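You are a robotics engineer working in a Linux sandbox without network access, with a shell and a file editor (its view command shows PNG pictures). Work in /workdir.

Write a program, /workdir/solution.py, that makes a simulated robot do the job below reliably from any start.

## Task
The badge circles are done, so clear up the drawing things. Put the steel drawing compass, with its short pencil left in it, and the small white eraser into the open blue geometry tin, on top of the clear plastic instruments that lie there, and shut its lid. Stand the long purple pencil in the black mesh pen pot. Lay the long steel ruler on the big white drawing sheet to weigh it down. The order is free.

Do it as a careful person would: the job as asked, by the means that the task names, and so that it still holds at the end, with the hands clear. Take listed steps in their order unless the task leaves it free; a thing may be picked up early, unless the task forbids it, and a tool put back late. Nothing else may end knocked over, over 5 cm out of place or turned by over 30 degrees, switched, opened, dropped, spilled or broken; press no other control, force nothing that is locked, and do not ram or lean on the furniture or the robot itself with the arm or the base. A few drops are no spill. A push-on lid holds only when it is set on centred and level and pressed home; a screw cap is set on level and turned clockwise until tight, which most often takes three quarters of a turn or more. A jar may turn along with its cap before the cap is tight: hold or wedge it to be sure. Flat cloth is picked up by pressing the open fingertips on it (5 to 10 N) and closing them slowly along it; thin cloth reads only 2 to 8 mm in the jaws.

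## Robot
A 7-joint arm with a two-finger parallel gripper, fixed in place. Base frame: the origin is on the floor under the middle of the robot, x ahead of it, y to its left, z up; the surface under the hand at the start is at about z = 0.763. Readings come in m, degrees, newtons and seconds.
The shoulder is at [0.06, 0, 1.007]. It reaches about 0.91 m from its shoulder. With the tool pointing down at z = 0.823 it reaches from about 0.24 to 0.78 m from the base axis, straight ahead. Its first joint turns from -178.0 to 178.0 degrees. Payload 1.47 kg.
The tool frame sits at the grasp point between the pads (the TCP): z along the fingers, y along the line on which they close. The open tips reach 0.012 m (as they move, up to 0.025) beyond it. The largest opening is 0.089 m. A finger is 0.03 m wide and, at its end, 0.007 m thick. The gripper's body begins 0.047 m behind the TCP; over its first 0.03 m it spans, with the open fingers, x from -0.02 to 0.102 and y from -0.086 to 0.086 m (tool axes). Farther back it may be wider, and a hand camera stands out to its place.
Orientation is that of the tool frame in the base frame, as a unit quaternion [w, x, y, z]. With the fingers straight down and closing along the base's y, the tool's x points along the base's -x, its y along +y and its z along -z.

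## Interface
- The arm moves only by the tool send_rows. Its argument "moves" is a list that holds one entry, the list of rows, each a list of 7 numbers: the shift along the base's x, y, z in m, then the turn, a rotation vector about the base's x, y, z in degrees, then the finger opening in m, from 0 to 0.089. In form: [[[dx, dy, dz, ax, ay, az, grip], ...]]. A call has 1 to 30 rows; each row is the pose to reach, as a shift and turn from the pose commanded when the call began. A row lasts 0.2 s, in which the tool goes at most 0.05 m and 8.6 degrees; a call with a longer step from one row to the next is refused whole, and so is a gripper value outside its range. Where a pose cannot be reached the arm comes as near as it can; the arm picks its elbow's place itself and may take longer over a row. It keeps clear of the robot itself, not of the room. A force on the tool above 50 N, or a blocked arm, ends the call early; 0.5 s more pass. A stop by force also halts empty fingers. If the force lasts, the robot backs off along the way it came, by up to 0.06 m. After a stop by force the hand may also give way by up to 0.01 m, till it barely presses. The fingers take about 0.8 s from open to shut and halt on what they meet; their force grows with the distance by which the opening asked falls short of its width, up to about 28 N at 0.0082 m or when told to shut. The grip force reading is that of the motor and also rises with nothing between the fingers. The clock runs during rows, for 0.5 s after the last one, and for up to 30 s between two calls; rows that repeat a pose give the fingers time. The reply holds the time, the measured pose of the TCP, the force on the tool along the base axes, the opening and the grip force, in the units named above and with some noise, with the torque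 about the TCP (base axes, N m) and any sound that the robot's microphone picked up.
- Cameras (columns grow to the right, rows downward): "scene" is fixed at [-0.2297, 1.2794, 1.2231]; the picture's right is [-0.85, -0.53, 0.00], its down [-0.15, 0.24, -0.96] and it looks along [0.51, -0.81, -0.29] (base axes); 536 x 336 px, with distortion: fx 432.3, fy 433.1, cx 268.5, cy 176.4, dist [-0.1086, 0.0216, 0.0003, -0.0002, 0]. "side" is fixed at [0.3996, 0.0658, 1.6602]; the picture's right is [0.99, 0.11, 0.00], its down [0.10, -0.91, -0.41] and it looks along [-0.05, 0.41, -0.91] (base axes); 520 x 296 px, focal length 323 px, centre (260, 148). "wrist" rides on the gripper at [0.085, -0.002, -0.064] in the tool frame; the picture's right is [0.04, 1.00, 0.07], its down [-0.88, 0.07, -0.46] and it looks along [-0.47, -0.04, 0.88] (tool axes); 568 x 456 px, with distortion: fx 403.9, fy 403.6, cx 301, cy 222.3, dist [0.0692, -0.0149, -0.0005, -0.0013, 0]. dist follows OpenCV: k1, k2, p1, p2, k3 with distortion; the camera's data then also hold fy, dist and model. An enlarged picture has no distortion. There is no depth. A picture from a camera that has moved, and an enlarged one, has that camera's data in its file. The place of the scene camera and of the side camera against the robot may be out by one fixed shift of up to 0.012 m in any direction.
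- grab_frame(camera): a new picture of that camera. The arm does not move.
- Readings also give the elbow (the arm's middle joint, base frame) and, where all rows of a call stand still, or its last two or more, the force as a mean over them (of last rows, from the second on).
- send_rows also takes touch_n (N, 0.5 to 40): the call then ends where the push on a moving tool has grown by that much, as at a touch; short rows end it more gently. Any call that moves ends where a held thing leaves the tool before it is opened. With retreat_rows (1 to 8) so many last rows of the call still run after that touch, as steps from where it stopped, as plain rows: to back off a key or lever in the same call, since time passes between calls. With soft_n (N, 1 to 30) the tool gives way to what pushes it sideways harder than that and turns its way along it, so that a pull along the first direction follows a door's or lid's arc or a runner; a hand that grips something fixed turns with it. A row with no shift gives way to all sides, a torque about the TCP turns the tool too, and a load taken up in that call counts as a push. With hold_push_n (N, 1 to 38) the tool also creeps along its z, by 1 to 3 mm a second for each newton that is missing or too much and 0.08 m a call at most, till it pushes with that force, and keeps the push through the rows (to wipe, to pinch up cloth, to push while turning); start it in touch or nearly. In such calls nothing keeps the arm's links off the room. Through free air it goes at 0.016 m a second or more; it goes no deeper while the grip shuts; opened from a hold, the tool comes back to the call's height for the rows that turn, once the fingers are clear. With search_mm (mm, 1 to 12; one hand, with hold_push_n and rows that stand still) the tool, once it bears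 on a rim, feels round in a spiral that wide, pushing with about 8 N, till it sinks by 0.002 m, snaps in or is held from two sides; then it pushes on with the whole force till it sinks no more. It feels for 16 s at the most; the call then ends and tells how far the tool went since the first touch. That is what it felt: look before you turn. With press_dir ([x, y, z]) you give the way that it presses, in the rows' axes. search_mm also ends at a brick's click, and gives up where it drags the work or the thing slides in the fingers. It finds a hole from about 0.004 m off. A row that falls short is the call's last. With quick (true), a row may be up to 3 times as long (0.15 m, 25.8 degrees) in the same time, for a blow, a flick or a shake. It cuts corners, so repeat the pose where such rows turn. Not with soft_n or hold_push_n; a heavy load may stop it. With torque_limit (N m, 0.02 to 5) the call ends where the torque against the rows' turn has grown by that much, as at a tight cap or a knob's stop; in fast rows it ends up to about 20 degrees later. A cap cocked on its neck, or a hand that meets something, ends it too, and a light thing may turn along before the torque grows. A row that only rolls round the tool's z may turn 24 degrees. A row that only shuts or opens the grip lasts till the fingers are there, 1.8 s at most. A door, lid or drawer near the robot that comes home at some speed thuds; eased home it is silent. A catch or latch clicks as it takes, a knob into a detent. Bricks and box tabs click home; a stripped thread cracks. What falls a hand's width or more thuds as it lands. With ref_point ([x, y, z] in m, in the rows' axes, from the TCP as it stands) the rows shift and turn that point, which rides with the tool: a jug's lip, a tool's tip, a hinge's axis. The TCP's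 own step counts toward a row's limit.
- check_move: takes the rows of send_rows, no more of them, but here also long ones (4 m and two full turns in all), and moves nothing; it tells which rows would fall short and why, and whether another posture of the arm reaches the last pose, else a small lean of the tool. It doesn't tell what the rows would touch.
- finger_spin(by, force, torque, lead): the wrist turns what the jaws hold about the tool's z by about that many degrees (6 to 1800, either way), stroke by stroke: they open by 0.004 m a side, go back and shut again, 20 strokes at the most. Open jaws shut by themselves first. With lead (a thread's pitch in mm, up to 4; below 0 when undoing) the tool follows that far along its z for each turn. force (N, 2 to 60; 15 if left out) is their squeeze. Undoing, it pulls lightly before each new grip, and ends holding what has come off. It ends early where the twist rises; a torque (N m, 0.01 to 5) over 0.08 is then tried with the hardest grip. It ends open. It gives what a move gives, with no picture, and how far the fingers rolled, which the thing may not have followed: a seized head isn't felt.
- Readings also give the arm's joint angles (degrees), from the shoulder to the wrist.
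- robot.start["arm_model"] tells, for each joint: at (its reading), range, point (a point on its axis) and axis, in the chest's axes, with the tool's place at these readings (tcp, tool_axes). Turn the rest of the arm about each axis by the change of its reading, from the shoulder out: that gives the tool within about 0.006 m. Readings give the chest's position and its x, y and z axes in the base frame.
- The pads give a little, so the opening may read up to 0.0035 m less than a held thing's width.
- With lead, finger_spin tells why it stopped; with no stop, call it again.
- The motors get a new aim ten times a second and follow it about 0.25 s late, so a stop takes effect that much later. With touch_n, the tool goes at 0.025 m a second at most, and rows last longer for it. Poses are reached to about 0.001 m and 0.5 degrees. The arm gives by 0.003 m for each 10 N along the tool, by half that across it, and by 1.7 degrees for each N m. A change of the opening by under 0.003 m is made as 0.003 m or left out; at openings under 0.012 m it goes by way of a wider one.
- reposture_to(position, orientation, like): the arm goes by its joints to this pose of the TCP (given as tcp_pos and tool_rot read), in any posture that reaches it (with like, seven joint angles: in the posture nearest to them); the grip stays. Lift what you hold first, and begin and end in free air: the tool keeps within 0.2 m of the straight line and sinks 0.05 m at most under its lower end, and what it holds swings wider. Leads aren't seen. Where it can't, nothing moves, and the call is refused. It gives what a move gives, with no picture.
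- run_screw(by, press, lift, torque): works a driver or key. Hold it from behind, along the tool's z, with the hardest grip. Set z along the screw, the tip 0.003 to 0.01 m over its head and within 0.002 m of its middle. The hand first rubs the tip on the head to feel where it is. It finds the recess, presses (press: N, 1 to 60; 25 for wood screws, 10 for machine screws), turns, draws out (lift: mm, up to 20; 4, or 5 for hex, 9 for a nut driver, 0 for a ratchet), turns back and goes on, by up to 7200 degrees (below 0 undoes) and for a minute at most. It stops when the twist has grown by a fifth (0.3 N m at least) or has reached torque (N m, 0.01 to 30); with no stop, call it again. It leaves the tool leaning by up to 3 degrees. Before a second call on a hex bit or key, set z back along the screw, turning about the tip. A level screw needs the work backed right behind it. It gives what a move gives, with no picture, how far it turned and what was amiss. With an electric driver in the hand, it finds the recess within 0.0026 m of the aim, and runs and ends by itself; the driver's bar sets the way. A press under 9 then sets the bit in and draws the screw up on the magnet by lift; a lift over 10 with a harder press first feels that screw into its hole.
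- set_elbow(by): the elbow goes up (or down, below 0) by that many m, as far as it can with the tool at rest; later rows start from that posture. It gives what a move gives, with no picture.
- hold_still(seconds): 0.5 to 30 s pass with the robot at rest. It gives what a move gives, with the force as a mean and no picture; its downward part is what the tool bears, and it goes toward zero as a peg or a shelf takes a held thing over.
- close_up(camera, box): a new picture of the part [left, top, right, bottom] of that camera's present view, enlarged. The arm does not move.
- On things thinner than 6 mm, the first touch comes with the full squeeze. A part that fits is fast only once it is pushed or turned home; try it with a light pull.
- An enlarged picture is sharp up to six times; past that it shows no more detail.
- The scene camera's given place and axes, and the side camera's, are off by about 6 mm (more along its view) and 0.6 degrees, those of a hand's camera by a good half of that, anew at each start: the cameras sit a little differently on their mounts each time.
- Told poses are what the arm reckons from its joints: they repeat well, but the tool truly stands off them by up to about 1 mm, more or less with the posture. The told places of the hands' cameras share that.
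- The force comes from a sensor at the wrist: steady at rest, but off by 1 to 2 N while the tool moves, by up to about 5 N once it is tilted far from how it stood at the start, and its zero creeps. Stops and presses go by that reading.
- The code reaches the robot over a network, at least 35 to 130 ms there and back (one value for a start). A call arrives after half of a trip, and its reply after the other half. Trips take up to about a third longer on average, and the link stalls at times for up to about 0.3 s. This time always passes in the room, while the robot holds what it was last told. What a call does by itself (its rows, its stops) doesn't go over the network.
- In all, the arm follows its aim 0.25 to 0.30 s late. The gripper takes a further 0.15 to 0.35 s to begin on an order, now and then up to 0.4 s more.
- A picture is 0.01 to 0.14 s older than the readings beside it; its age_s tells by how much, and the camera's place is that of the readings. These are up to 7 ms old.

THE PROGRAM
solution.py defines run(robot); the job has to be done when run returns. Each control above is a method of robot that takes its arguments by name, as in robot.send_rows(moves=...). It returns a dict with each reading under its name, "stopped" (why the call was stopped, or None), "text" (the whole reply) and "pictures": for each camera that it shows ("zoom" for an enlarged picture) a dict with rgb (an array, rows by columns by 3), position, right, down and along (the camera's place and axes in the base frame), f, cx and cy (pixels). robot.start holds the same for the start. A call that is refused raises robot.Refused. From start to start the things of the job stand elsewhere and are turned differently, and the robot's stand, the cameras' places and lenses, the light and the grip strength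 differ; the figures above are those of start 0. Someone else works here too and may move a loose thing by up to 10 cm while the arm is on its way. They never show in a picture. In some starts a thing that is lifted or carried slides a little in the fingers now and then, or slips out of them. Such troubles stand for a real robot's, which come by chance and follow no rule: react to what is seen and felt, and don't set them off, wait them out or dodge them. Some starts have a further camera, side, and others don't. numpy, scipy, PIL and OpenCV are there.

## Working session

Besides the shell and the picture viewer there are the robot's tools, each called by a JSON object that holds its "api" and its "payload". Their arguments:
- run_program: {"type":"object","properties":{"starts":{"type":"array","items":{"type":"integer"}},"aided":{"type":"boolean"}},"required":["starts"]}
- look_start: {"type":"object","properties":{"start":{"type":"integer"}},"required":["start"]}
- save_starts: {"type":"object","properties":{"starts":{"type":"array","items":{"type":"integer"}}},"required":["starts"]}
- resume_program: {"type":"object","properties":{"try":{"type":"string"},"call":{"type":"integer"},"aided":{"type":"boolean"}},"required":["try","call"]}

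Start 0 reads:
t: 0.0
tcp_pos: [0.1302, 0.3782, 1.0208]
tool_rot: [0.0, 0.0, 1.0, 0.001]
force: [0.0, 0.0, 0.0]
wrist_torque: [0.0, 0.0, 0.0]
grip_width: 0.0888
finger_force: 0.1
joint angles: [79.3, -18.1, 0.2, 126.5, 0.0, 71.6, -100.5]
elbow: [0.0521, -0.04, 1.3021]
chest position: [-0.0003, -0.0001, 1.0069]
chest axes: [[1.0, -0.0001, 0.0], [0.0001, 1.0, 0.0], [0.0, 0.0, 1.0]]
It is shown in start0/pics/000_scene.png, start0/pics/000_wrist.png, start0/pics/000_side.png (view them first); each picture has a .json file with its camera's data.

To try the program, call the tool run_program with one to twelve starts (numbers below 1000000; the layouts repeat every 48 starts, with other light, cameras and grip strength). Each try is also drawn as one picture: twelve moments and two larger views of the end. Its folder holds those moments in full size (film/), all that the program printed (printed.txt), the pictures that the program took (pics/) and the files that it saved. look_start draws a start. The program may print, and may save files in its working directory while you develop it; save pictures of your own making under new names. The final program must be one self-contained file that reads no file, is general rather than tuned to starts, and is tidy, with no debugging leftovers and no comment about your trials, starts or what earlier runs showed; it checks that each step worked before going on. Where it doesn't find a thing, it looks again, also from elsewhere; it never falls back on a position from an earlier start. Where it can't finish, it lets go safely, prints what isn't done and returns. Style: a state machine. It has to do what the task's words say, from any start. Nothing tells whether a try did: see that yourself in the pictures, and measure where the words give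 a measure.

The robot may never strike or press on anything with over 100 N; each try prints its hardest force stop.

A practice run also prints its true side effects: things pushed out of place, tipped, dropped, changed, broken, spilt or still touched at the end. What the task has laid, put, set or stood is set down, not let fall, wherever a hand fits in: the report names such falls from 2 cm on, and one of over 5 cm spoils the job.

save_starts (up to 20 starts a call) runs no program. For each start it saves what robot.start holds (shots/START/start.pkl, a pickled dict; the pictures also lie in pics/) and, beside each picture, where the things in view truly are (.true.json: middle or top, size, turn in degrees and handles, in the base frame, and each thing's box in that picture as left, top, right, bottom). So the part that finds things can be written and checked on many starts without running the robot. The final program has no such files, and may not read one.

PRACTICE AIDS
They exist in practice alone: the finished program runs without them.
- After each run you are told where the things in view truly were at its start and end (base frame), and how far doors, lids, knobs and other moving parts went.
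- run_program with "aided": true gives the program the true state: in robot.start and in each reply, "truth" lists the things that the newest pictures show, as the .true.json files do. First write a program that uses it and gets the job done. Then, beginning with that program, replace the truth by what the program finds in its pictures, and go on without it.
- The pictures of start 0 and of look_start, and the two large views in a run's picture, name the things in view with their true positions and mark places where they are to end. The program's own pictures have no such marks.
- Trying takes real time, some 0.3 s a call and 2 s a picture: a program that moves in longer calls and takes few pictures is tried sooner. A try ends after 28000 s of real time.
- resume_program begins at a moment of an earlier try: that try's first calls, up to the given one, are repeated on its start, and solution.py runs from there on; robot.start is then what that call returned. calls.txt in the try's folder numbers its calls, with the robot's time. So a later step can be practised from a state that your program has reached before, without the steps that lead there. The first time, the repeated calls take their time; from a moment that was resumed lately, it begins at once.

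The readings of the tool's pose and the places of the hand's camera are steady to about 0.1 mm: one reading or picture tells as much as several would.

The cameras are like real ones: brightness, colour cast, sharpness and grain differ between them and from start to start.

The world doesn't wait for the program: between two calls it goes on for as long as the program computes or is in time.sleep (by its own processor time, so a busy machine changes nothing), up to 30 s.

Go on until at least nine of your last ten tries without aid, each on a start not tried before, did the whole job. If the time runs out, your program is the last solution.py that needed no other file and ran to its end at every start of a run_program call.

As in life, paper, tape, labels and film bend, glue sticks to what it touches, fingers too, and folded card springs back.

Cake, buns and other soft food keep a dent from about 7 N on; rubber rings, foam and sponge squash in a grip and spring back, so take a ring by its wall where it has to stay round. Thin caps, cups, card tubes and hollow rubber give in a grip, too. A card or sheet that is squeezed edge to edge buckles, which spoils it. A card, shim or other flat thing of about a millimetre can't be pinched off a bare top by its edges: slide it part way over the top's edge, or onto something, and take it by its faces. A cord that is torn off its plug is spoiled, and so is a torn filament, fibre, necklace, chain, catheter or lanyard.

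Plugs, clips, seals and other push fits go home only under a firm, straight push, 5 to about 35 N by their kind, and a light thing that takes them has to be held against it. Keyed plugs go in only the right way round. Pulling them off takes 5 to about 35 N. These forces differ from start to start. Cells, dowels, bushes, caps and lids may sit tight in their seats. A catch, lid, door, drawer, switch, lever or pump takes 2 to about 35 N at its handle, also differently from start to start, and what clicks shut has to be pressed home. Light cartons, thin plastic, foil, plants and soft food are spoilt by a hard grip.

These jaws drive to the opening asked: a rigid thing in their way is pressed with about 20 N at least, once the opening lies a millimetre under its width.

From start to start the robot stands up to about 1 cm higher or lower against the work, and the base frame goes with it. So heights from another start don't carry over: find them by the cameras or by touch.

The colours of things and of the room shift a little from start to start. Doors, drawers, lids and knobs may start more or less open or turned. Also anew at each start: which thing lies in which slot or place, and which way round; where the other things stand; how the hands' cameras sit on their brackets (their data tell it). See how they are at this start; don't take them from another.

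```bash
cd /workdir && ls -laR . | head -50 && cat start0/pics/*.json && nproc && free -g && python3 -c "import cv2, scipy, numpy; print(cv2.__version__, scipy.__version__, numpy.__version__)"; pip list 2>/dev/null
```

```text
.:
total 16
drwxr-xr-x  4 agent agent 4096 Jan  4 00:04 .
drwxr-xr-x 22 root  root  4096 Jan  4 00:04 ..
drwxr-xr-x  2 agent agent 4096 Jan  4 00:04 pics
drwxr-xr-x  3 agent agent 4096 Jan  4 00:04 start0

./pics:
total 8
drwxr-xr-x 2 agent agent 4096 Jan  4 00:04 .
drwxr-xr-x 4 agent agent 4096 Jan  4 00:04 ..

./start0:
total 12
drwxr-xr-x 3 agent agent 4096 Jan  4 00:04 .
drwxr-xr-x 4 agent agent 4096 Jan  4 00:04 ..
drwxr-xr-x 2 agent agent 4096 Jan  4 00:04 pics

./start0/pics:
total 860
drwxr-xr-x 2 agent agent   4096 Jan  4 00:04 .
drwxr-xr-x 3 agent agent   4096 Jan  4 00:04 ..
-rw-r--r-- 1 agent agent    278 Jan  1  1970 000_scene.json
-rw-r--r-- 1 agent agent 230517 Jan  1  1970 000_scene.png
-rw-r--r-- 1 agent agent    196 Jan  1  1970 000_side.json
-rw-r--r-- 1 agent agent 251025 Jan  1  1970 000_side.png
-rw-r--r-- 1 agent agent    277 Jan  1  1970 000_wrist.json
-rw-r--r-- 1 agent agent 371456 Jan  1  1970 000_wrist.png
{"position": [-0.2297, 1.2794, 1.2231], "right": [-0.8463, -0.5326, 0.0], "down": [-0.1534, 0.2437, -0.9576], "along": [0.5101, -0.8105, -0.288], "f": 432.3, "cx": 268.5, "cy": 176.4, "fy": 433.1, "dist": [-0.1086, 0.0216, 0.0003, -0.0002, 0], "model": "radial", "age_s": 0.084}{"position": [0.3996, 0.0658, 1.6602], "right": [0.9937, 0.112, 0.0], "down": [0.1021, -0.9058, -0.4112], "along": [-0.0461, 0.4087, -0.9115], "f": 323.0, "cx": 260.0, "cy": 148.0, "age_s": 0.076}{"position": [0.0465, 0.3767, 1.0863], "right": [-0.042, 0.997, -0.0658], "down": [0.8843, 0.0677, 0.462], "along": [0.4651, -0.0388, -0.8845], "f": 403.9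, "cx": 301.0, "cy": 222.3, "fy": 403.6, "dist": [0.0692, -0.0149, -0.0005, -0.0013, 0], "model": "radial", "age_s": 0.017}2
               total        used        free      shared  buff/cache   available
Mem:               3           0           3           0           0           3
Swap:              0           0           0
4.12.0 1.16.1 2.3.5
```

View /workdir/start0/pics/000_scene.png

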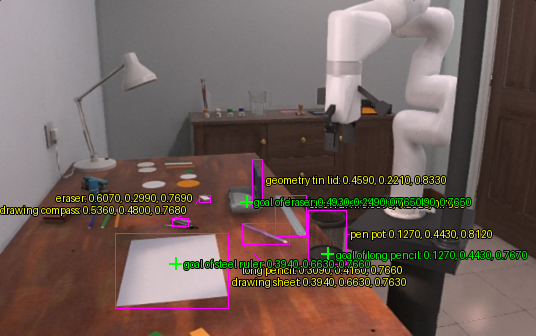

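View /workdir/start0/pics/000_wrist.png

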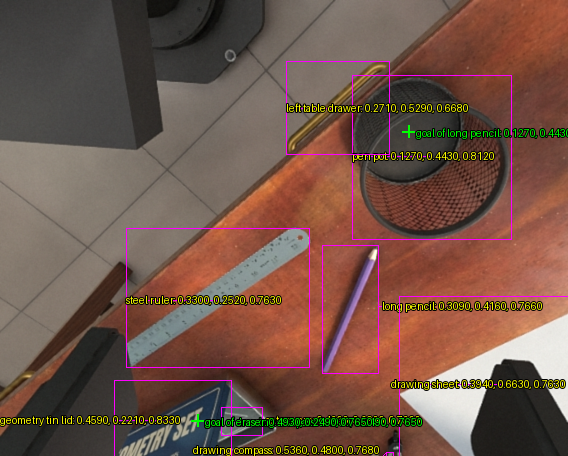

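View /workdir/start0/pics/000_side.png

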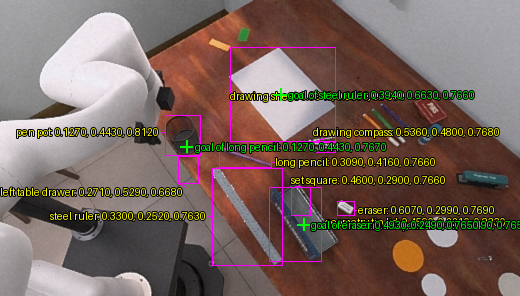

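{"api": "save_starts", "payload": {"starts": [0,1,2,3,4,5,6,7,8,9,10,11,12,13,14,15,16,17,18,19]}}

```text
shots/0: start.pkl, pics/000_scene.true.json, pics/000_wrist.true.json, pics/000_side.true.json
shots/1: start.pkl, pics/000_scene.true.json, pics/000_wrist.true.json, pics/000_side.true.json
shots/2: start.pkl, pics/000_scene.true.json, pics/000_wrist.true.json, pics/000_side.true.json
shots/3: start.pkl, pics/000_scene.true.json, pics/000_wrist.true.json, pics/000_side.true.json
shots/4: start.pkl, pics/000_scene.true.json, pics/000_wrist.true.json, pics/000_side.true.json
shots/5: start.pkl, pics/000_scene.true.json, pics/000_wrist.true.json, pics/000_side.true.json
shots/6: start.pkl, pics/000_scene.true.json, pics/000_wrist.true.json, pics/000_side.true.json
shots/7: start.pkl, pics/000_scene.true.json, pics/000_wrist.true.json, pics/000_side.true.json
shots/8: start.pkl, pics/000_scene.true.json, pics/000_wrist.true.json, pics/000_side.true.json
shots/9: start.pkl, pics/000_scene.true.json, pics/000_wrist.true.json, pics/000_side.true.json
shots/10: start.pkl, pics/000_scene.true.json, pics/000_wrist.true.json, pics/000_side.true.json
shots/11: start.pkl, pics/000_scene.true.json, pics/000_wrist.true.json, pics/000_side.true.json
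shots/12: start.pkl, pics/000_scene.true.json, pics/000_wrist.true.json, pics/000_side.true.json
shots/13: start.pkl, pics/000_scene.true.json, pics/000_wrist.true.json, pics/000_side.true.json
shots/14: start.pkl, pics/000_scene.true.json, pics/000_wrist.true.json, pics/000_side.true.json
shots/15: start.pkl, pics/000_scene.true.json, pics/000_wrist.true.json, pics/000_side.true.json
shots/16: start.pkl, pics/000_scene.true.json, pics/000_wrist.true.json, pics/000_side.true.json
shots/17: start.pkl, pics/000_scene.true.json, pics/000_wrist.true.json, pics/000_side.true.json
shots/18: start.pkl, pics/000_scene.true.json, pics/000_wrist.true.json, pics/000_side.true.json
shots/19: start.pkl, pics/000_scene.true.json, pics/000_wrist.true.json, pics/000_side.true.json
```

```bash
cd /workdir && ls -R shots/0 && cat shots/0/pics/*.true.json
```

```text
shots/0:
pics
start.pkl

shots/0/pics:
000_scene.json
000_scene.png
000_scene.true.json
000_side.json
000_side.png
000_side.true.json
000_wrist.json
000_wrist.png
000_wrist.true.json
{"time_s": 0.0, "things": [{"name": "drawing compass", "centre": [0.536, 0.48, 0.768], "size": [0.046, 0.066, 0.01], "yaw": -65.0, "tilt": 5, "foot_top_z": [0.76, 0.776], "box": [172, 218, 188, 226]}, {"name": "geometry tin inside", "top": [0.493, 0.249, 0.765], "size": [0.182, 0.08], "yaw": 129.0}, {"name": "eraser", "centre": [0.607, 0.299, 0.769], "size": [0.04, 0.02, 0.012], "yaw": 153.0, "tilt": 0, "foot_top_z": [0.763, 0.775], "box": [199, 195, 210, 202]}, {"name": "geometry tin lid", "centre": [0.459, 0.221, 0.833], "handles": [[0.46, 0.222, 0.879]], "moves": "turns", "axis": [0.63, -0.78, 0.0], "pivot": [0.458, 0.22, 0.784], "now": 88.0, "shut_open": [0.0, 115.0], "box": [252, 159, 262, 207]}, {"name": "long pencil", "centre": [0.309, 0.416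, 0.766], "size": [0.165, 0.008, 0.007], "yaw": 167.0, "tilt": 0, "foot_top_z": [0.763, 0.77], "box": [242, 223, 289, 244]}, {"name": "pen pot", "top": [0.127, 0.443, 0.767], "size": [0.055, 0.055], "yaw": -159.0}, {"name": "steel ruler", "centre": [0.33, 0.252, 0.763], "size": [0.318, 0.026, 0.001], "yaw": 132.0, "tilt": 0, "foot_top_z": [0.763, 0.764], "box": [275, 195, 306, 236]}, {"name": "drawing sheet", "centre": [0.394, 0.663, 0.763], "corners": [[0.369, 0.843, 0.763], [0.216, 0.699, 0.763], [0.42, 0.483, 0.763], [0.573, 0.627, 0.763]], "top_z": 0.763, "own_corners": [[0.216, 0.699, 0.763], [0.42, 0.483, 0.763], [0.573, 0.627, 0.763], [0.369, 0.843, 0.763]], "lies_open": 1.0, "box": [115, 233, 228, 308]}, {"name": "pen pot", "centre": [0.127, 0.443, 0.812], "size": [0.08, 0.08, 0.098], "yaw": -159.0, "tilt": 0, "foot_top_z": [0.763, 0.861], "box": [308, 210, 346, 264]}, {"name": "left table drawer", "centre": [0.271, 0.529, 0.668], "handles": [[0.127, 0.385, 0.685]], "moves": "slides", "axis": [-0.71, -0.71, 0.0], "now": 0.0, "shut_open": [0.0, 0.3]}, {"name": "set square", "centre": [0.46, 0.29, 0.766], "size": [0.075, 0.075, 0.001], "yaw": 129.0, "tilt": 0, "foot_top_z": [0.765, 0.766]}]}{"time_s": 0.0, "things": [{"name": "drawing compass", "centre": [0.536, 0.48, 0.768], "size": [0.046, 0.066, 0.01], "yaw": -65.0, "tilt": 5, "foot_top_z": [0.76, 0.776], "box": [313, 142, 335, 152]}, {"name": "geometry tin inside", "top": [0.493, 0.249, 0.765], "size": [0.182, 0.08], "yaw": 129.0}, {"name": "eraser", "centre": [0.607, 0.299, 0.769], "size": [0.04, 0.02, 0.012], "yaw": 153.0, "tilt": 0, "foot_top_z": [0.763, 0.775], "box": [337, 201, 354, 215]}, {"name": "geometry tin lid", "centre": [0.459, 0.221, 0.833], "handles": [[0.46, 0.222, 0.879]], "moves": "turns", "axis":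 [0.63, -0.78, 0.0], "pivot": [0.458, 0.22, 0.784], "now": 88.0, "shut_open": [0.0, 115.0], "box": [269, 187, 321, 261]}, {"name": "long pencil", "centre": [0.309, 0.416, 0.766], "size": [0.165, 0.008, 0.007], "yaw": 167.0, "tilt": 0, "foot_top_z": [0.763, 0.77], "box": [219, 148, 271, 167]}, {"name": "pen pot", "top": [0.127, 0.443, 0.767], "size": [0.055, 0.055], "yaw": -159.0}, {"name": "steel ruler", "centre": [0.33, 0.252, 0.763], "size": [0.318, 0.026, 0.001], "yaw": 132.0, "tilt": 0, "foot_top_z": [0.763, 0.764], "box": [212, 168, 282, 265]}, {"name": "drawing sheet", "centre": [0.394, 0.663, 0.763], "corners": [[0.369, 0.843, 0.763], [0.216, 0.699, 0.763], [0.42, 0.483, 0.763], [0.573, 0.627, 0.763]], "top_z": 0.763, "own_corners": [[0.216, 0.699, 0.763], [0.42, 0.483, 0.763], [0.573, 0.627, 0.763], [0.369, 0.843, 0.763]], "lies_open": 1.0, "box": [230, 47, 335, 141]}, {"name": "pen pot", "centre": [0.127, 0.443, 0.812], "size": [0.08, 0.08, 0.098], "yaw": -159.0, "tilt": 0, "foot_top_z": [0.763, 0.861], "box": [165, 115, 200, 155]}, {"name": "left table drawer", "centre": [0.271, 0.529, 0.668], "handles": [[0.127, 0.385, 0.685]], "moves": "slides", "axis": [-0.71, -0.71, 0.0], "now": 0.0, "shut_open": [0.0, 0.3], "box": [178, 156, 198, 183]}, {"name": "set square", "centre": [0.46, 0.29, 0.766], "size": [0.075, 0.075, 0.001], "yaw": 129.0, "tilt": 0, "foot_top_z": [0.765, 0.766], "box": [291, 187, 310, 215]}]}{"time_s": 0.0, "things": [{"name": "drawing compass", "centre": [0.536, 0.48, 0.768], "size": [0.046, 0.066, 0.01], "yaw": -65.0, "tilt": 5, "foot_top_z": [0.76, 0.776], "box": [386, 452, 393, 461]}, {"name": "geometry tin inside", "top": [0.493, 0.249, 0.765], "size": [0.182, 0.08], "yaw": 129.0}, {"name": "eraser", "centre": [0.607, 0.299, 0.769], "size":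 [0.04, 0.02, 0.012], "yaw": 153.0, "tilt": 0, "foot_top_z": [0.763, 0.775]}, {"name": "geometry tin lid", "centre": [0.459, 0.221, 0.833], "handles": [[0.46, 0.222, 0.879]], "moves": "turns", "axis": [0.63, -0.78, 0.0], "pivot": [0.458, 0.22, 0.784], "now": 88.0, "shut_open": [0.0, 115.0], "box": [114, 380, 231, 464]}, {"name": "long pencil", "centre": [0.309, 0.416, 0.766], "size": [0.165, 0.008, 0.007], "yaw": 167.0, "tilt": 0, "foot_top_z": [0.763, 0.77], "box": [322, 245, 378, 373]}, {"name": "pen pot", "top": [0.127, 0.443, 0.767], "size": [0.055, 0.055], "yaw": -159.0}, {"name": "steel ruler", "centre": [0.33, 0.252, 0.763], "size": [0.318, 0.026, 0.001], "yaw": 132.0, "tilt": 0, "foot_top_z": [0.763, 0.764], "box": [126, 228, 309, 367]}, {"name": "drawing sheet", "centre": [0.394, 0.663, 0.763], "corners": [[0.369, 0.843, 0.763], [0.216, 0.699, 0.763], [0.42, 0.483, 0.763], [0.573, 0.627, 0.763]], "top_z": 0.763, "own_corners": [[0.216, 0.699, 0.763], [0.42, 0.483, 0.763], [0.573, 0.627, 0.763], [0.369, 0.843, 0.763]], "lies_open": 1.0, "box": [399, 296, 607, 467]}, {"name": "pen pot", "centre": [0.127, 0.443, 0.812], "size": [0.08, 0.08, 0.098], "yaw": -159.0, "tilt": 0, "foot_top_z": [0.763, 0.861], "box": [352, 75, 511, 239]}, {"name": "left table drawer", "centre": [0.271, 0.529, 0.668], "handles": [[0.127, 0.385, 0.685]], "moves": "slides", "axis": [-0.71, -0.71, 0.0], "now": 0.0, "shut_open": [0.0, 0.3], "box": [286, 61, 389, 154]}, {"name": "set square", "centre": [0.46, 0.29, 0.766], "size": [0.075, 0.075, 0.001], "yaw": 129.0, "tilt": 0, "foot_top_z": [0.765, 0.766], "box": [221, 407, 262, 435]}]}
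```

{"api": "save_starts", "payload": {"starts": [20,21,22,23,24,25,26,27,28,29,30,31,32,33,34,35]}}

```text
shots/20: start.pkl, pics/000_scene.true.json, pics/000_wrist.true.json, pics/000_side.true.json
shots/21: start.pkl, pics/000_scene.true.json, pics/000_wrist.true.json, pics/000_side.true.json
shots/22: start.pkl, pics/000_scene.true.json, pics/000_wrist.true.json, pics/000_side.true.json
shots/23: start.pkl, pics/000_scene.true.json, pics/000_wrist.true.json, pics/000_side.true.json
shots/24: start.pkl, pics/000_scene.true.json, pics/000_wrist.true.json, pics/000_side.true.json
shots/25: start.pkl, pics/000_scene.true.json, pics/000_wrist.true.json, pics/000_side.true.json
shots/26: start.pkl, pics/000_scene.true.json, pics/000_wrist.true.json, pics/000_side.true.json
shots/27: start.pkl, pics/000_scene.true.json, pics/000_wrist.true.json, pics/000_side.true.json
shots/28: start.pkl, pics/000_scene.true.json, pics/000_wrist.true.json, pics/000_side.true.json
shots/29: start.pkl, pics/000_scene.true.json, pics/000_wrist.true.json, pics/000_side.true.json
shots/30: start.pkl, pics/000_scene.true.json, pics/000_wrist.true.json, pics/000_side.true.json
shots/31: start.pkl, pics/000_scene.true.json, pics/000_wrist.true.json, pics/000_side.true.json
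shots/32: start.pkl, pics/000_scene.true.json, pics/000_wrist.true.json, pics/000_side.true.json
shots/33: start.pkl, pics/000_scene.true.json, pics/000_wrist.true.json, pics/000_side.true.json
shots/34: start.pkl, pics/000_scene.true.json, pics/000_wrist.true.json, pics/000_side.true.json
shots/35: start.pkl, pics/000_scene.true.json, pics/000_wrist.true.json, pics/000_side.true.json
```

```bash
cd /workdir && mkdir -p tools tmp && cat > tools/summ.py <<'EOF'
import pickle, json, glob, sys, numpy as np
ids = sorted(int(p.split('/')[1]) for p in glob.glob('shots/*/start.pkl'))
def things(i):
    T={}
    for f in glob.glob(f'shots/{i}/pics/*.true.json'):
        for t in json.load(open(f))['things']:
            k=t['name']+('_top' if 'top' in t else '')
            T[k]=t
    return T
if __name__=='__main__':
  for i in ids:
    s=pickle.load(open(f'shots/{i}/start.pkl','rb'))
    T=things(i)
    print(i, list(s['pictures']), 'tcp',s['tcp_pos'], s['tool_rot'])
    for k,t in T.items():
        print('    ',k, t.get('centre',t.get('top')), t.get('size',''), t.get('yaw',''), t.get('now',''), t.get('axis',''), t.get('tilt',''))
EOF
python3 tools/summ.py | head -130; python3 -c "
import pickle
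s=pickle.load(open('shots/0/start.pkl','rb'))
for k,v in s.items():
    if k!='pictures': print(k,v)
print({k:{a:(b if a!='rgb' else b.shape) for a,b in v.items()} for k,v in s['pictures'].items()})
"
```

```text
0 ['scene', 'wrist', 'side'] tcp [0.1302, 0.3782, 1.0208] [0.0, 0.0, 1.0, 0.001]
     drawing compass [0.536, 0.48, 0.768] [0.046, 0.066, 0.01] -65.0   5
     geometry tin inside_top [0.493, 0.249, 0.765] [0.182, 0.08] 129.0   
     eraser [0.607, 0.299, 0.769] [0.04, 0.02, 0.012] 153.0   0
     geometry tin lid [0.459, 0.221, 0.833]   88.0 [0.63, -0.78, 0.0] 
     long pencil [0.309, 0.416, 0.766] [0.165, 0.008, 0.007] 167.0   0
     pen pot_top [0.127, 0.443, 0.767] [0.055, 0.055] -159.0   
     steel ruler [0.33, 0.252, 0.763] [0.318, 0.026, 0.001] 132.0   0
     drawing sheet [0.394, 0.663, 0.763]     
     pen pot [0.127, 0.443, 0.812] [0.08, 0.08, 0.098] -159.0   0
     left table drawer [0.271, 0.529, 0.668]   0.0 [-0.71, -0.71, 0.0] 
     set square [0.46, 0.29, 0.766] [0.075, 0.075, 0.001] 129.0   0
1 ['scene', 'wrist', 'side'] tcp [0.0985, 0.5191, 1.1066] [0.0, 0.0, 1.0, 0.0]
     drawing compass [0.522, 0.473, 0.759] [0.046, 0.066, 0.01] -47.0   5
     geometry tin inside_top [0.507, 0.229, 0.756] [0.182, 0.08] 58.0   
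     eraser [0.707, 0.289, 0.76] [0.04, 0.02, 0.012] 88.0   0
     geometry tin lid [0.468, 0.253, 0.824]   88.8 [-0.53, -0.85, 0.0] 
     long pencil [0.398, 0.364, 0.757] [0.165, 0.008, 0.007] 29.0   0
     pen pot_top [0.249, 0.42, 0.758] [0.055, 0.055] -51.0   
     steel ruler [0.236, 0.297, 0.754] [0.318, 0.026, 0.001] -46.0   0
     drawing sheet [0.372, 0.648, 0.754]     
     pen pot [0.249, 0.42, 0.803] [0.08, 0.08, 0.098] -51.0   0
2 ['scene', 'wrist', 'side'] tcp [0.0553, 0.3622, 1.0792] [0.0, -0.001, 1.0, 0.001]
     drawing compass [0.46, 0.502, 0.763] [0.046, 0.066, 0.01] -43.0   5
     geometry tin inside_top [0.388, 0.319, 0.76] [0.182, 0.08] 143.0   
     eraser [0.671, 0.376, 0.764] [0.04, 0.02, 0.012] 77.0   0
     geometry tin lid [0.349, 0.266, 0.824]   112.9 [0.8, -0.6, 0.0] 
     long pencil [0.256, 0.402, 0.762] [0.165, 0.008, 0.007] 54.0   0
     pen pot_top [0.021, 0.466, 0.762] [0.055, 0.055] -153.0   
     steel ruler [0.204, 0.302, 0.758] [0.318, 0.026, 0.001] -33.0   0
     drawing sheet [0.278, 0.677, 0.758]     
     pen pot [0.021, 0.466, 0.807] [0.08, 0.08, 0.098] -153.0   0
     set square [0.345, 0.35, 0.761] [0.075, 0.075, 0.001] 143.0   0
3 ['scene', 'wrist', 'side'] tcp [0.031, 0.44, 1.0502] [0.0, 0.0, 1.0, 0.0]
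     drawing compass [0.495, 0.553, 0.769] [0.046, 0.066, 0.01] -41.0   5
     geometry tin inside_top [0.506, 0.307, 0.765] [0.182, 0.08] 112.0   
     eraser [0.664, 0.36, 0.769] [0.04, 0.02, 0.012] 79.0   0
     geometry tin lid [0.459, 0.288, 0.833]   95.0 [0.38, -0.92, 0.0] 
     long pencil [0.308, 0.438, 0.767] [0.165, 0.008, 0.007] -69.0   0
     pen pot_top [0.045, 0.668, 0.767] [0.055, 0.055] -71.0   
     steel ruler [0.224, 0.402, 0.764] [0.318, 0.026, 0.001] -36.0   0
     drawing sheet [0.329, 0.737, 0.763]     
     pen pot [0.045, 0.668, 0.812] [0.08, 0.08, 0.098] -71.0   0
4 ['scene', 'wrist', 'side'] tcp [0.4716, 0.0296, 1.0223] [0.002, -0.003, 1.0, 0.002]
     drawing compass [0.535, 0.464, 0.76] [0.046, 0.066, 0.01] -50.0   5
     geometry tin inside_top [0.484, 0.233, 0.757] [0.182, 0.08] 149.0   
     eraser [0.629, 0.321, 0.761] [0.04, 0.02, 0.012] -179.0   0
     geometry tin lid [0.458, 0.192, 0.825]   92.2 [0.85, -0.52, 0.0] 
     long pencil [0.364, 0.344, 0.758] [0.165, 0.008, 0.007] 83.0   0
     pen pot_top [0.098, 0.48, 0.759] [0.055, 0.055] 163.0   
     steel ruler [0.277, 0.313, 0.755] [0.318, 0.026, 0.001] 127.0   0
     drawing sheet [0.364, 0.647, 0.755]     
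     protractor [0.517, 0.213, 0.757] [0.1, 0.056, 0.001] 151.0   0
     geometry tin [0.484, 0.233, 0.766] [0.19, 0.088, 0.022] 149.0   0
     set square [0.438, 0.261, 0.757] [0.075, 0.075, 0.001] 149.0   0
     large paper disc [0.755, 0.183, 0.755]     
     right table drawer [0.691, 0.081, 0.66]   0.0 [-0.69, -0.72, 0.0] 
     medium paper disc [0.817, 0.117, 0.755]     
5 ['scene', 'wrist', 'side'] tcp [0.2467, 0.303, 1.0601] [0.0, 0.0, 1.0, 0.0]
     drawing compass [0.627, 0.431, 0.772] [0.046, 0.066, 0.01] -68.0   5
     geometry tin inside_top [0.594, 0.186, 0.768] [0.182, 0.08] 107.0   
     eraser [0.722, 0.226, 0.773] [0.04, 0.02, 0.012] 102.0   0
     geometry tin lid [0.551, 0.173, 0.837]   88.1 [0.29, -0.96, 0.0] 
     long pencil [0.361, 0.387, 0.77] [0.165, 0.008, 0.007] 107.0   0
     pen pot_top [0.283, 0.528, 0.771] [0.055, 0.055] -92.0   
     steel ruler [0.31, 0.285, 0.767] [0.318, 0.026, 0.001] -48.0   0
     drawing sheet [0.477, 0.627, 0.767]     
     pen pot [0.283, 0.528, 0.816] [0.08, 0.08, 0.098] -92.0   0
     left table drawer [0.343, 0.504, 0.672]   0.0 [-0.77, -0.64, 0.0] 
6 ['scene', 'wrist', 'side'] tcp [0.2874, 0.4453, 1.0295] [0.0, 0.001, 1.0, 0.0]
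     drawing compass [0.492, 0.483, 0.769] [0.046, 0.066, 0.01] -25.0   5
     geometry tin inside_top [0.457, 0.272, 0.765] [0.182, 0.08] 144.0   
     eraser [0.588, 0.393, 0.769] [0.04, 0.02, 0.012] -117.0   0
     geometry tin lid [0.431, 0.236, 0.833]   88.5 [0.81, -0.59, 0.0] 
     long pencil [0.25, 0.395, 0.767] [0.165, 0.008, 0.007] 120.0   0
     pen pot_top [0.06, 0.511, 0.767] [0.055, 0.055] -38.0   
     steel ruler [0.203, 0.346, 0.764] [0.318, 0.026, 0.001] -42.0   0
     drawing sheet [0.332, 0.667, 0.763]     
     compass head [0.457, 0.464, 0.769]   11.8 [-0.04, 0.08, 1.0] 
     compass needle leg [0.476, 0.498, 0.767]   23.6 [-0.04, 0.08, 1.0] 
     pen pot [0.06, 0.511, 0.812] [0.08, 0.08, 0.098] -38.0   0
     set square [0.415, 0.304, 0.766] [0.075, 0.075, 0.001] 144.0   0
     short pencil [0.509, 0.489, 0.769] [0.074, 0.008, 0.007] 50.0   5
     compass clamp nut [0.526, 0.496, 0.769]   0.0 [0.78, -0.63, 0.08] 
     geometry tin [0.457, 0.272, 0.774] [0.19, 0.088, 0.022] 144.0   0
     left table drawer [0.219, 0.524, 0.668]   0.0 [-0.65, -0.76, 0.0] 
7 ['scene', 'wrist', 'side'] tcp [0.4092, 0.2158, 1.0461] [0.001, 0.0, 1.0, 0.0]
     drawing compass [0.497, 0.504, 0.77] [0.046, 0.066, 0.01] -39.0   5
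     geometry tin inside_top [0.431, 0.297, 0.767] [0.182, 0.08] -172.0   
     eraser [0.642, 0.352, 0.771] [0.04, 0.02, 0.012] 90.0   0
     geometry tin lid [0.439, 0.238, 0.833]   105.6 [0.99, 0.14, 0.0] 
     long pencil [0.287, 0.434, 0.769] [0.165, 0.008, 0.007] 94.0   0
     pen pot_top [0.012, 0.611, 0.769] [0.055, 0.055] -69.0   
     steel ruler [0.33, 0.196, 0.765] [0.318, 0.026, 0.001] 139.0   0
     drawing sheet [0.32, 0.665, 0.765]     
     geometry tin [0.431, 0.297, 0.776] [0.19, 0.088, 0.022] -172.0   0
     set square [0.378, 0.289, 0.768] [0.075, 0.075, 0.001] -172.0   0
     protractor [0.469, 0.302, 0.768] [0.1, 0.056, 0.001] -170.0   0
     compass head [0.458, 0.494, 0.77]   11.8 [-0.02, 0.08, 1.0] 
     short pencil [0.515, 0.506, 0.771] [0.074, 0.008, 0.007] 36.0   5
     compass needle leg [0.486, 0.523, 0.769]   23.6 [-0.02, 0.08, 1.0] 
     compass clamp nut [0.533, 0.509, 0.771]   0.0 [0.6, -0.8, 0.08] 
     large paper disc [0.751, 0.238, 0.765]     
8 ['scene', 'wrist', 'side'] tcp [0.2138, 0.2981, 1.0816] [0.0, 0.001, 1.0, 0.0]
     drawing compass [0.64, 0.404, 0.762] [0.046, 0.066, 0.01] -39.0   5
     geometry tin inside_top [0.571, 0.183, 0.759] [0.182, 0.08] 139.0   
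     eraser [0.766, 0.24, 0.763] [0.04, 0.02, 0.012] 107.0   0
     geometry tin lid [0.529, 0.135, 0.824]   111.1 [0.75, -0.66, 0.0] 
     long pencil [0.463, 0.319, 0.761] [0.165, 0.008, 0.007] -169.0   0
     pen pot_top [0.173, 0.531, 0.761] [0.055, 0.055] -127.0   
     steel ruler [0.407, 0.175, 0.757] [0.318, 0.026, 0.001] -54.0   0
     drawing sheet [0.503, 0.598, 0.757]     
     pen pot [0.173, 0.531, 0.806] [0.08, 0.08, 0.098] -127.0   0
9 ['scene', 'wrist', 'side'] tcp [0.0634, 0.4575, 1.0511] [-0.001, 0.0, 1.0, 0.001]
     drawing compass [0.57, 0.451, 0.77] [0.046, 0.066, 0.01] -37.0   5
     geometry tin inside_top [0.556, 0.174, 0.766] [0.182, 0.08] 133.0   
     eraser [0.734, 0.274, 0.77] [0.04, 0.02, 0.012] 13.0   0
     geometry tin lid [0.516, 0.136, 0.833]   100.0 [0.69, -0.73, 0.0] 
     long pencil [0.442, 0.361, 0.768] [0.165, 0.008, 0.007] -19.0   0
     pen pot_top [0.191, 0.604, 0.768] [0.055, 0.055] 81.0   
     steel ruler [0.178, 0.462, 0.765] [0.318, 0.026, 0.001] 123.0   0
     drawing sheet [0.422, 0.637, 0.764]     
     pen pot [0.191, 0.604, 0.813] [0.08, 0.08, 0.098] 81.0   0
     left table drawer [0.298, 0.504, 0.669]   0.0 [-0.72, -0.7, 0.0] 
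10 ['scene', 'wrist', 'side'] tcp [0.4116, 0.023, 1.072] [0.0, 0.001, 1.0, 0.0]
     drawing compass [0.566, 0.385, 0.756] [0.046, 0.066, 0.01] -30.0   5
     geometry tin inside_top [0.528, 0.143, 0.752] [0.182, 0.08] 97.0   
     eraser [0.765, 0.235, 0.756] [0.04, 0.02, 0.012] 76.0   0
     geometry tin lid [0.469, 0.136, 0.818]   105.3 [0.13, -0.99, 0.0] 
     long pencil [0.405, 0.347, 0.754] [0.165, 0.008, 0.007] -89.0   0
stopped None
text t: 0.0
tcp_pos: [0.1302, 0.3782, 1.0208]
tool_rot: [0.0, 0.0, 1.0, 0.001]
force: [0.0, 0.0, 0.0]
wrist_torque: [0.0, 0.0, 0.0]
grip_width: 0.0888
finger_force: 0.1
joint angles: [79.3, -18.1, 0.2, 126.5, 0.0, 71.6, -100.5]
elbow: [0.0521, -0.04, 1.3021]
chest position: [-0.0003, -0.0001, 1.0069]
chest axes: [[1.0, -0.0001, 0.0], [0.0001, 1.0, 0.0], [0.0, 0.0, 1.0]]
t 0.0
tcp_pos [0.1302, 0.3782, 1.0208]
tool_rot [0.0, 0.0, 1.0, 0.001]
force [0.0, 0.0, 0.0]
wrist_torque [0.0, 0.0, 0.0]
grip_width 0.0888
finger_force 0.1
joint angles [79.3, -18.1, 0.2, 126.5, 0.0, 71.6, -100.5]
elbow [0.0521, -0.04, 1.3021]
chest position [-0.0003, -0.0001, 1.0069]
chest axes [[1.0, -0.0001, 0.0], [0.0001, 1.0, 0.0], [0.0, 0.0, 1.0]]
arm_model {'at': [79.25, -18.09, 0.22, 126.45, 0.04, 71.55, -100.55], 'range': [[-175.0, 175.0], [-116.0, 118.0], [-175.0, 175.0], [-3.0, 181.0], [-175.0, 175.0], [-95.0, 178.0], [-175.0, 175.0]], 'point': [[0.06, 0.0, 0.0], [0.06, 0.0, 0.0], [0.043, -0.0894, 0.2785], [0.0521, -0.0403, 0.2948], [0.1161, 0.3033, 0.2605], [0.1161, 0.3033, 0.2605], [0.1301, 0.3781, 0.1636]], 'axis': [[0.0, 0.0, 1.0], [-0.9825, 0.1865, 0.0], [-0.0579, -0.3051, 0.9506], [-0.9831, 0.1829, -0.0012], [0.174, 0.933, -0.315], [-0.9831, 0.1831, -0.0005], [0.0008, 0.0013, -1.0]], 'slides': [False, False, False, False, False, False, False], 'tcp':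 [0.1302, 0.3783, 0.0138], 'tool_axes': [[-1.0, 0.0001, -0.0008], [0.0001, 1.0, 0.0013], [0.0008, 0.0013, -1.0]]}
{'scene': {'position': array([-0.2297,  1.2794,  1.2231]), 'right': array([-0.8463, -0.5326,  0.    ]), 'down': array([-0.1534,  0.2437, -0.9576]), 'along': array([ 0.5101, -0.8105, -0.288 ]), 'f': 432.3, 'cx': 268.5, 'cy': 176.4, 'fy': 433.1, 'dist': array([-0.1086,  0.0216,  0.0003, -0.0002,  0.    ]), 'model': 'radial', 'age_s': 0.084, 'rgb': (336, 536, 3)}, 'wrist': {'position': array([0.0465, 0.3767, 1.0863]), 'right': array([-0.042 ,  0.997 , -0.0658]), 'down': array([0.8843, 0.0677, 0.462 ]), 'along': array([ 0.4651, -0.0388, -0.8845]), 'f': 403.9, 'cx': 301.0, 'cy': 222.3, 'fy': 403.6, 'dist': array([ 0.0692, -0.0149, -0.0005, -0.0013,  0.    ]), 'model': 'radial', 'age_s': 0.017, 'rgb': (456, 568, 3)}, 'side': {'position': array([0.3996, 0.0658, 1.6602]), 'right': array([0.9937, 0.112 , 0.    ]), 'down': array([ 0.1021, -0.9058, -0.4112]), 'along': array([-0.0461,  0.4087, -0.9115]), 'f': 323.0, 'cx': 260.0, 'cy': 148.0, 'age_s': 0.076, 'rgb': (296, 520, 3)}}Traceback (most recent call last):
  File "/workdir/tools/summ.py", line 16, in <module>
    print('    ',k, t.get('centre',t.get('top')), t.get('size',''), t.get('yaw',''), t.get('now',''), t.get('axis',''), t.get('tilt',''))
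    ~~~~~^^^^^^^^^^^^^^^^^^^^^^^^^^^^^^^^^^^^^^^^^^^^^^^^^^^^^^^^^^^^^^^^^^^^^^^^^^^^^^^^^^^^^^^^^^^^^^^^^^^^^^^^^^^^^^^^^^^^^^^^^^^^^^^^
BrokenPipeError: [Errno 32] Broken pipe
```

```bash
cd /workdir && cat > tools/montage.py <<'EOF'
import cv2, sys, numpy as np
def montage(paths, cols, out, scale=1.0, labels=None):
    ims=[cv2.imread(p) if isinstance(p,str) else p for p in paths]
    ims=[cv2.resize(i,None,fx=scale,fy=scale,interpolation=cv2.INTER_AREA if scale<1 else cv2.INTER_CUBIC) for i in ims]
    h=max(i.shape[0] for i in ims); w=max(i.shape[1] for i in ims)
    rows=(len(ims)+cols-1)//cols
    M=np.zeros((rows*h,cols*w,3),np.uint8)
    for k,i in enumerate(ims):
        r,c=divmod(k,cols)
        M[r*h:r*h+i.shape[0],c*w:c*w+i.shape[1]]=i
        if labels: cv2.putText(M,str(labels[k]),(c*w+3,r*h+14),0,0.5,(0,255,255),1)
    cv2.imwrite(out,M)
if __name__=='__main__':
    montage(sys.argv[4:],int(sys.argv[2]),sys.argv[1],float(sys.argv[3]),[p[-22:] for p in sys.argv[4:]])
EOF
python3 tools/montage.py tmp/side.png 3 1 shots/{0,1,2,3,4,5,6,7,8,9,10,11}/pics/000_side.png
python3 tools/montage.py tmp/wrist.png 3 1 shots/{4,5,6,7,10,11}/pics/000_wrist.png
cat > tools/layout.py <<'EOF'
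import sys; sys.path.insert(0,'tools')
from summ import *
for i in ids:
    s=pickle.load(open(f'shots/{i}/start.pkl','rb'))
    T=things(i)
    g=lambda k:(T[k].get('centre',T[k].get('top'))[:2],T[k].get('yaw')) if k in T else None
    dr=[T[k]['axis'][:2] for k in T if 'drawer' in k]
    print(i,len(s['pictures']),'z',T['drawing sheet']['top_z'],'tin',g('geometry tin inside_top'),'lid',T['geometry tin lid']['now'],'er',g('eraser'),'co',g('drawing compass'),'pe',g('long pencil'),'pot',g('pen pot'),'ru',g('steel ruler'),dr[:1])
EOF
python3 tools/layout.py
```

```text
0 3 z 0.763 tin ([0.493, 0.249], 129.0) lid 88.0 er ([0.607, 0.299], 153.0) co ([0.536, 0.48], -65.0) pe ([0.309, 0.416], 167.0) pot ([0.127, 0.443], -159.0) ru ([0.33, 0.252], 132.0) [[-0.71, -0.71]]
1 3 z 0.754 tin ([0.507, 0.229], 58.0) lid 88.8 er ([0.707, 0.289], 88.0) co ([0.522, 0.473], -47.0) pe ([0.398, 0.364], 29.0) pot ([0.249, 0.42], -51.0) ru ([0.236, 0.297], -46.0) []
2 3 z 0.758 tin ([0.388, 0.319], 143.0) lid 112.9 er ([0.671, 0.376], 77.0) co ([0.46, 0.502], -43.0) pe ([0.256, 0.402], 54.0) pot ([0.021, 0.466], -153.0) ru ([0.204, 0.302], -33.0) []
3 3 z 0.763 tin ([0.506, 0.307], 112.0) lid 95.0 er ([0.664, 0.36], 79.0) co ([0.495, 0.553], -41.0) pe ([0.308, 0.438], -69.0) pot ([0.045, 0.668], -71.0) ru ([0.224, 0.402], -36.0) []
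4 3 z 0.755 tin ([0.484, 0.233], 149.0) lid 92.2 er ([0.629, 0.321], -179.0) co ([0.535, 0.464], -50.0) pe ([0.364, 0.344], 83.0) pot None ru ([0.277, 0.313], 127.0) [[-0.69, -0.72]]
5 3 z 0.767 tin ([0.594, 0.186], 107.0) lid 88.1 er ([0.722, 0.226], 102.0) co ([0.627, 0.431], -68.0) pe ([0.361, 0.387], 107.0) pot ([0.283, 0.528], -92.0) ru ([0.31, 0.285], -48.0) [[-0.77, -0.64]]
6 3 z 0.763 tin ([0.457, 0.272], 144.0) lid 88.5 er ([0.588, 0.393], -117.0) co ([0.492, 0.483], -25.0) pe ([0.25, 0.395], 120.0) pot ([0.06, 0.511], -38.0) ru ([0.203, 0.346], -42.0) [[-0.65, -0.76]]
7 3 z 0.765 tin ([0.431, 0.297], -172.0) lid 105.6 er ([0.642, 0.352], 90.0) co ([0.497, 0.504], -39.0) pe ([0.287, 0.434], 94.0) pot None ru ([0.33, 0.196], 139.0) []
8 3 z 0.757 tin ([0.571, 0.183], 139.0) lid 111.1 er ([0.766, 0.24], 107.0) co ([0.64, 0.404], -39.0) pe ([0.463, 0.319], -169.0) pot ([0.173, 0.531], -127.0) ru ([0.407, 0.175], -54.0) []
9 3 z 0.764 tin ([0.556, 0.174], 133.0) lid 100.0 er ([0.734, 0.274], 13.0) co ([0.57, 0.451], -37.0) pe ([0.442, 0.361], -19.0) pot ([0.191, 0.604], 81.0) ru ([0.178, 0.462], 123.0) [[-0.72, -0.7]]
10 3 z 0.751 tin ([0.528, 0.143], 97.0) lid 105.3 er ([0.765, 0.235], 76.0) co ([0.566, 0.385], -30.0) pe ([0.405, 0.347], -89.0) pot None ru ([0.283, 0.24], -54.0) []
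11 3 z 0.766 tin ([0.557, 0.242], 140.0) lid 100.0 er ([0.671, 0.282], -139.0) co ([0.535, 0.459], -31.0) pe ([0.391, 0.348], -102.0) pot None ru ([0.301, 0.287], -50.0) []
12 3 z 0.76 tin ([0.512, 0.133], 141.0) lid 104.1 er ([0.694, 0.259], 177.0) co ([0.571, 0.381], -56.0) pe ([0.346, 0.352], 46.0) pot None ru ([0.398, 0.088], -58.0) [[-0.73, -0.69]]
13 3 z 0.762 tin ([0.471, 0.265], 138.0) lid 100.0 er ([0.637, 0.3], 143.0) co ([0.491, 0.516], -58.0) pe ([0.33, 0.381], -166.0) pot None ru ([0.24, 0.31], -43.0) []
14 3 z 0.76 tin ([0.51, 0.211], 130.0) lid 97.5 er ([0.747, 0.234], 129.0) co ([0.615, 0.406], -69.0) pe ([0.395, 0.317], -122.0) pot None ru ([0.319, 0.243], -51.0) []
15 3 z 0.761 tin ([0.521, 0.263], 158.0) lid 110.1 er ([0.758, 0.292], -82.0) co ([0.584, 0.468], -30.0) pe ([0.343, 0.447], 68.0) pot None ru ([0.252, 0.348], -59.0) []
16 3 z 0.756 tin ([0.489, 0.261], -168.0) lid 91.3 er ([0.703, 0.378], -178.0) co ([0.536, 0.493], -37.0) pe ([0.334, 0.414], -45.0) pot ([0.098, 0.571], -42.0) ru ([0.102, 0.384], -42.0) [[-0.62, -0.78]]
17 3 z 0.761 tin ([0.538, 0.161], 89.0) lid 100.0 er ([0.754, 0.395], -83.0) co ([0.585, 0.501], -39.0) pe ([0.371, 0.448], 47.0) pot ([0.253, 0.542], 35.0) ru ([0.265, 0.357], 141.0) []
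18 3 z 0.768 tin ([0.582, 0.252], 93.0) lid 96.4 er ([0.809, 0.265], -22.0) co ([0.628, 0.428], -64.0) pe ([0.464, 0.375], 41.0) pot None ru ([0.433, 0.173], 122.0) []
19 3 z 0.767 tin ([0.526, 0.259], 139.0) lid 100.0 er ([0.767, 0.332], 115.0) co ([0.567, 0.472], -46.0) pe ([0.358, 0.42], -58.0) pot ([0.257, 0.528], 29.0) ru ([0.208, 0.43], 145.0) []
20 3 z 0.762 tin ([0.531, 0.182], 137.0) lid 91.1 er ([0.777, 0.293], 173.0) co ([0.58, 0.4], -62.0) pe ([0.422, 0.338], 26.0) pot None ru ([0.415, 0.151], 143.0) []
21 3 z 0.769 tin ([0.492, 0.199], 154.0) lid 105.0 er ([0.634, 0.322], 176.0) co ([0.53, 0.429], -63.0) pe ([0.335, 0.329], -102.0) pot None ru ([0.233, 0.254], -47.0) []
22 3 z 0.764 tin ([0.55, 0.222], 126.0) lid 94.3 er ([0.729, 0.37], 46.0) co ([0.519, 0.507], -58.0) pe ([0.337, 0.398], -98.0) pot None ru ([0.268, 0.311], -38.0) []
23 3 z 0.756 tin ([0.532, 0.207], 107.0) lid 114.6 er ([0.764, 0.188], 71.0) co ([0.656, 0.408], -68.0) pe ([0.428, 0.32], -111.0) pot ([0.351, 0.479], -37.0) ru ([0.333, 0.264], -55.0) []
24 3 z 0.762 tin ([0.468, 0.174], 81.0) lid 111.3 er ([0.603, 0.293], 0.0) co ([0.51, 0.492], -28.0) pe ([0.343, 0.341], -28.0) pot None ru ([0.078, 0.485], -35.0) []
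25 3 z 0.756 tin ([0.519, 0.257], 119.0) lid 97.4 er ([0.771, 0.265], 97.0) co ([0.591, 0.425], -30.0) pe ([0.381, 0.342], 58.0) pot ([0.19, 0.526], 91.0) ru ([0.232, 0.362], 129.0) [[-0.74, -0.68]]
26 3 z 0.753 tin ([0.479, 0.159], 143.0) lid 104.9 er ([0.745, 0.262], 95.0) co ([0.597, 0.419], -27.0) pe ([0.365, 0.339], 11.0) pot ([0.128, 0.577], -49.0) ru ([0.158, 0.373], 139.0) [[-0.72, -0.69]]
27 3 z 0.754 tin ([0.465, 0.194], 104.0) lid 89.0 er ([0.608, 0.264], -172.0) co ([0.456, 0.475], -45.0) pe ([0.313, 0.366], -178.0) pot None ru ([0.217, 0.28], -37.0) []
28 3 z 0.759 tin ([0.391, 0.318], 128.0) lid 97.6 er ([0.496, 0.377], 165.0) co ([0.449, 0.536], -42.0) pe ([0.275, 0.437], 43.0) pot None ru ([0.128, 0.373], -37.0) []
29 3 z 0.769 tin ([0.537, 0.142], 121.0) lid 105.3 er ([0.641, 0.176], -103.0) co ([0.528, 0.419], -54.0) pe ([0.355, 0.36], 78.0) pot ([0.113, 0.642], 56.0) ru ([0.151, 0.348], 134.0) [[-0.75, -0.66]]
30 3 z 0.757 tin ([0.466, 0.281], 147.0) lid 91.6 er ([0.608, 0.39], -176.0) co ([0.515, 0.512], -38.0) pe ([0.314, 0.458], 177.0) pot None ru ([0.366, 0.241], -29.0) []
31 3 z 0.755 tin ([0.483, 0.206], 107.0) lid 91.3 er ([0.693, 0.386], -94.0) co ([0.524, 0.53], -37.0) pe ([0.386, 0.459], 105.0) pot None ru ([0.26, 0.343], -45.0) []
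32 3 z 0.755 tin ([0.544, 0.26], 127.0) lid 106.7 er ([0.727, 0.248], -81.0) co ([0.579, 0.464], -55.0) pe ([0.303, 0.444], 63.0) pot None ru ([0.414, 0.324], 63.0) []
33 3 z 0.752 tin ([0.479, 0.155], 170.0) lid 92.0 er ([0.7, 0.332], 11.0) co ([0.495, 0.477], -47.0) pe ([0.331, 0.369], -73.0) pot ([0.146, 0.579], 52.0) ru ([0.198, 0.303], -45.0) []
34 3 z 0.764 tin ([0.507, 0.151], 131.0) lid 114.4 er ([0.778, 0.255], 144.0) co ([0.611, 0.429], -52.0) pe ([0.448, 0.326], -165.0) pot ([0.19, 0.459], 92.0) ru ([0.314, 0.274], -48.0) [[-0.77, -0.64]]
35 3 z 0.766 tin ([0.518, 0.247], 158.0) lid 103.0 er ([0.623, 0.366], 37.0) co ([0.524, 0.461], -48.0) pe ([0.336, 0.36], 59.0) pot ([0.272, 0.497], -85.0) ru ([0.266, 0.268], -39.0) []
```

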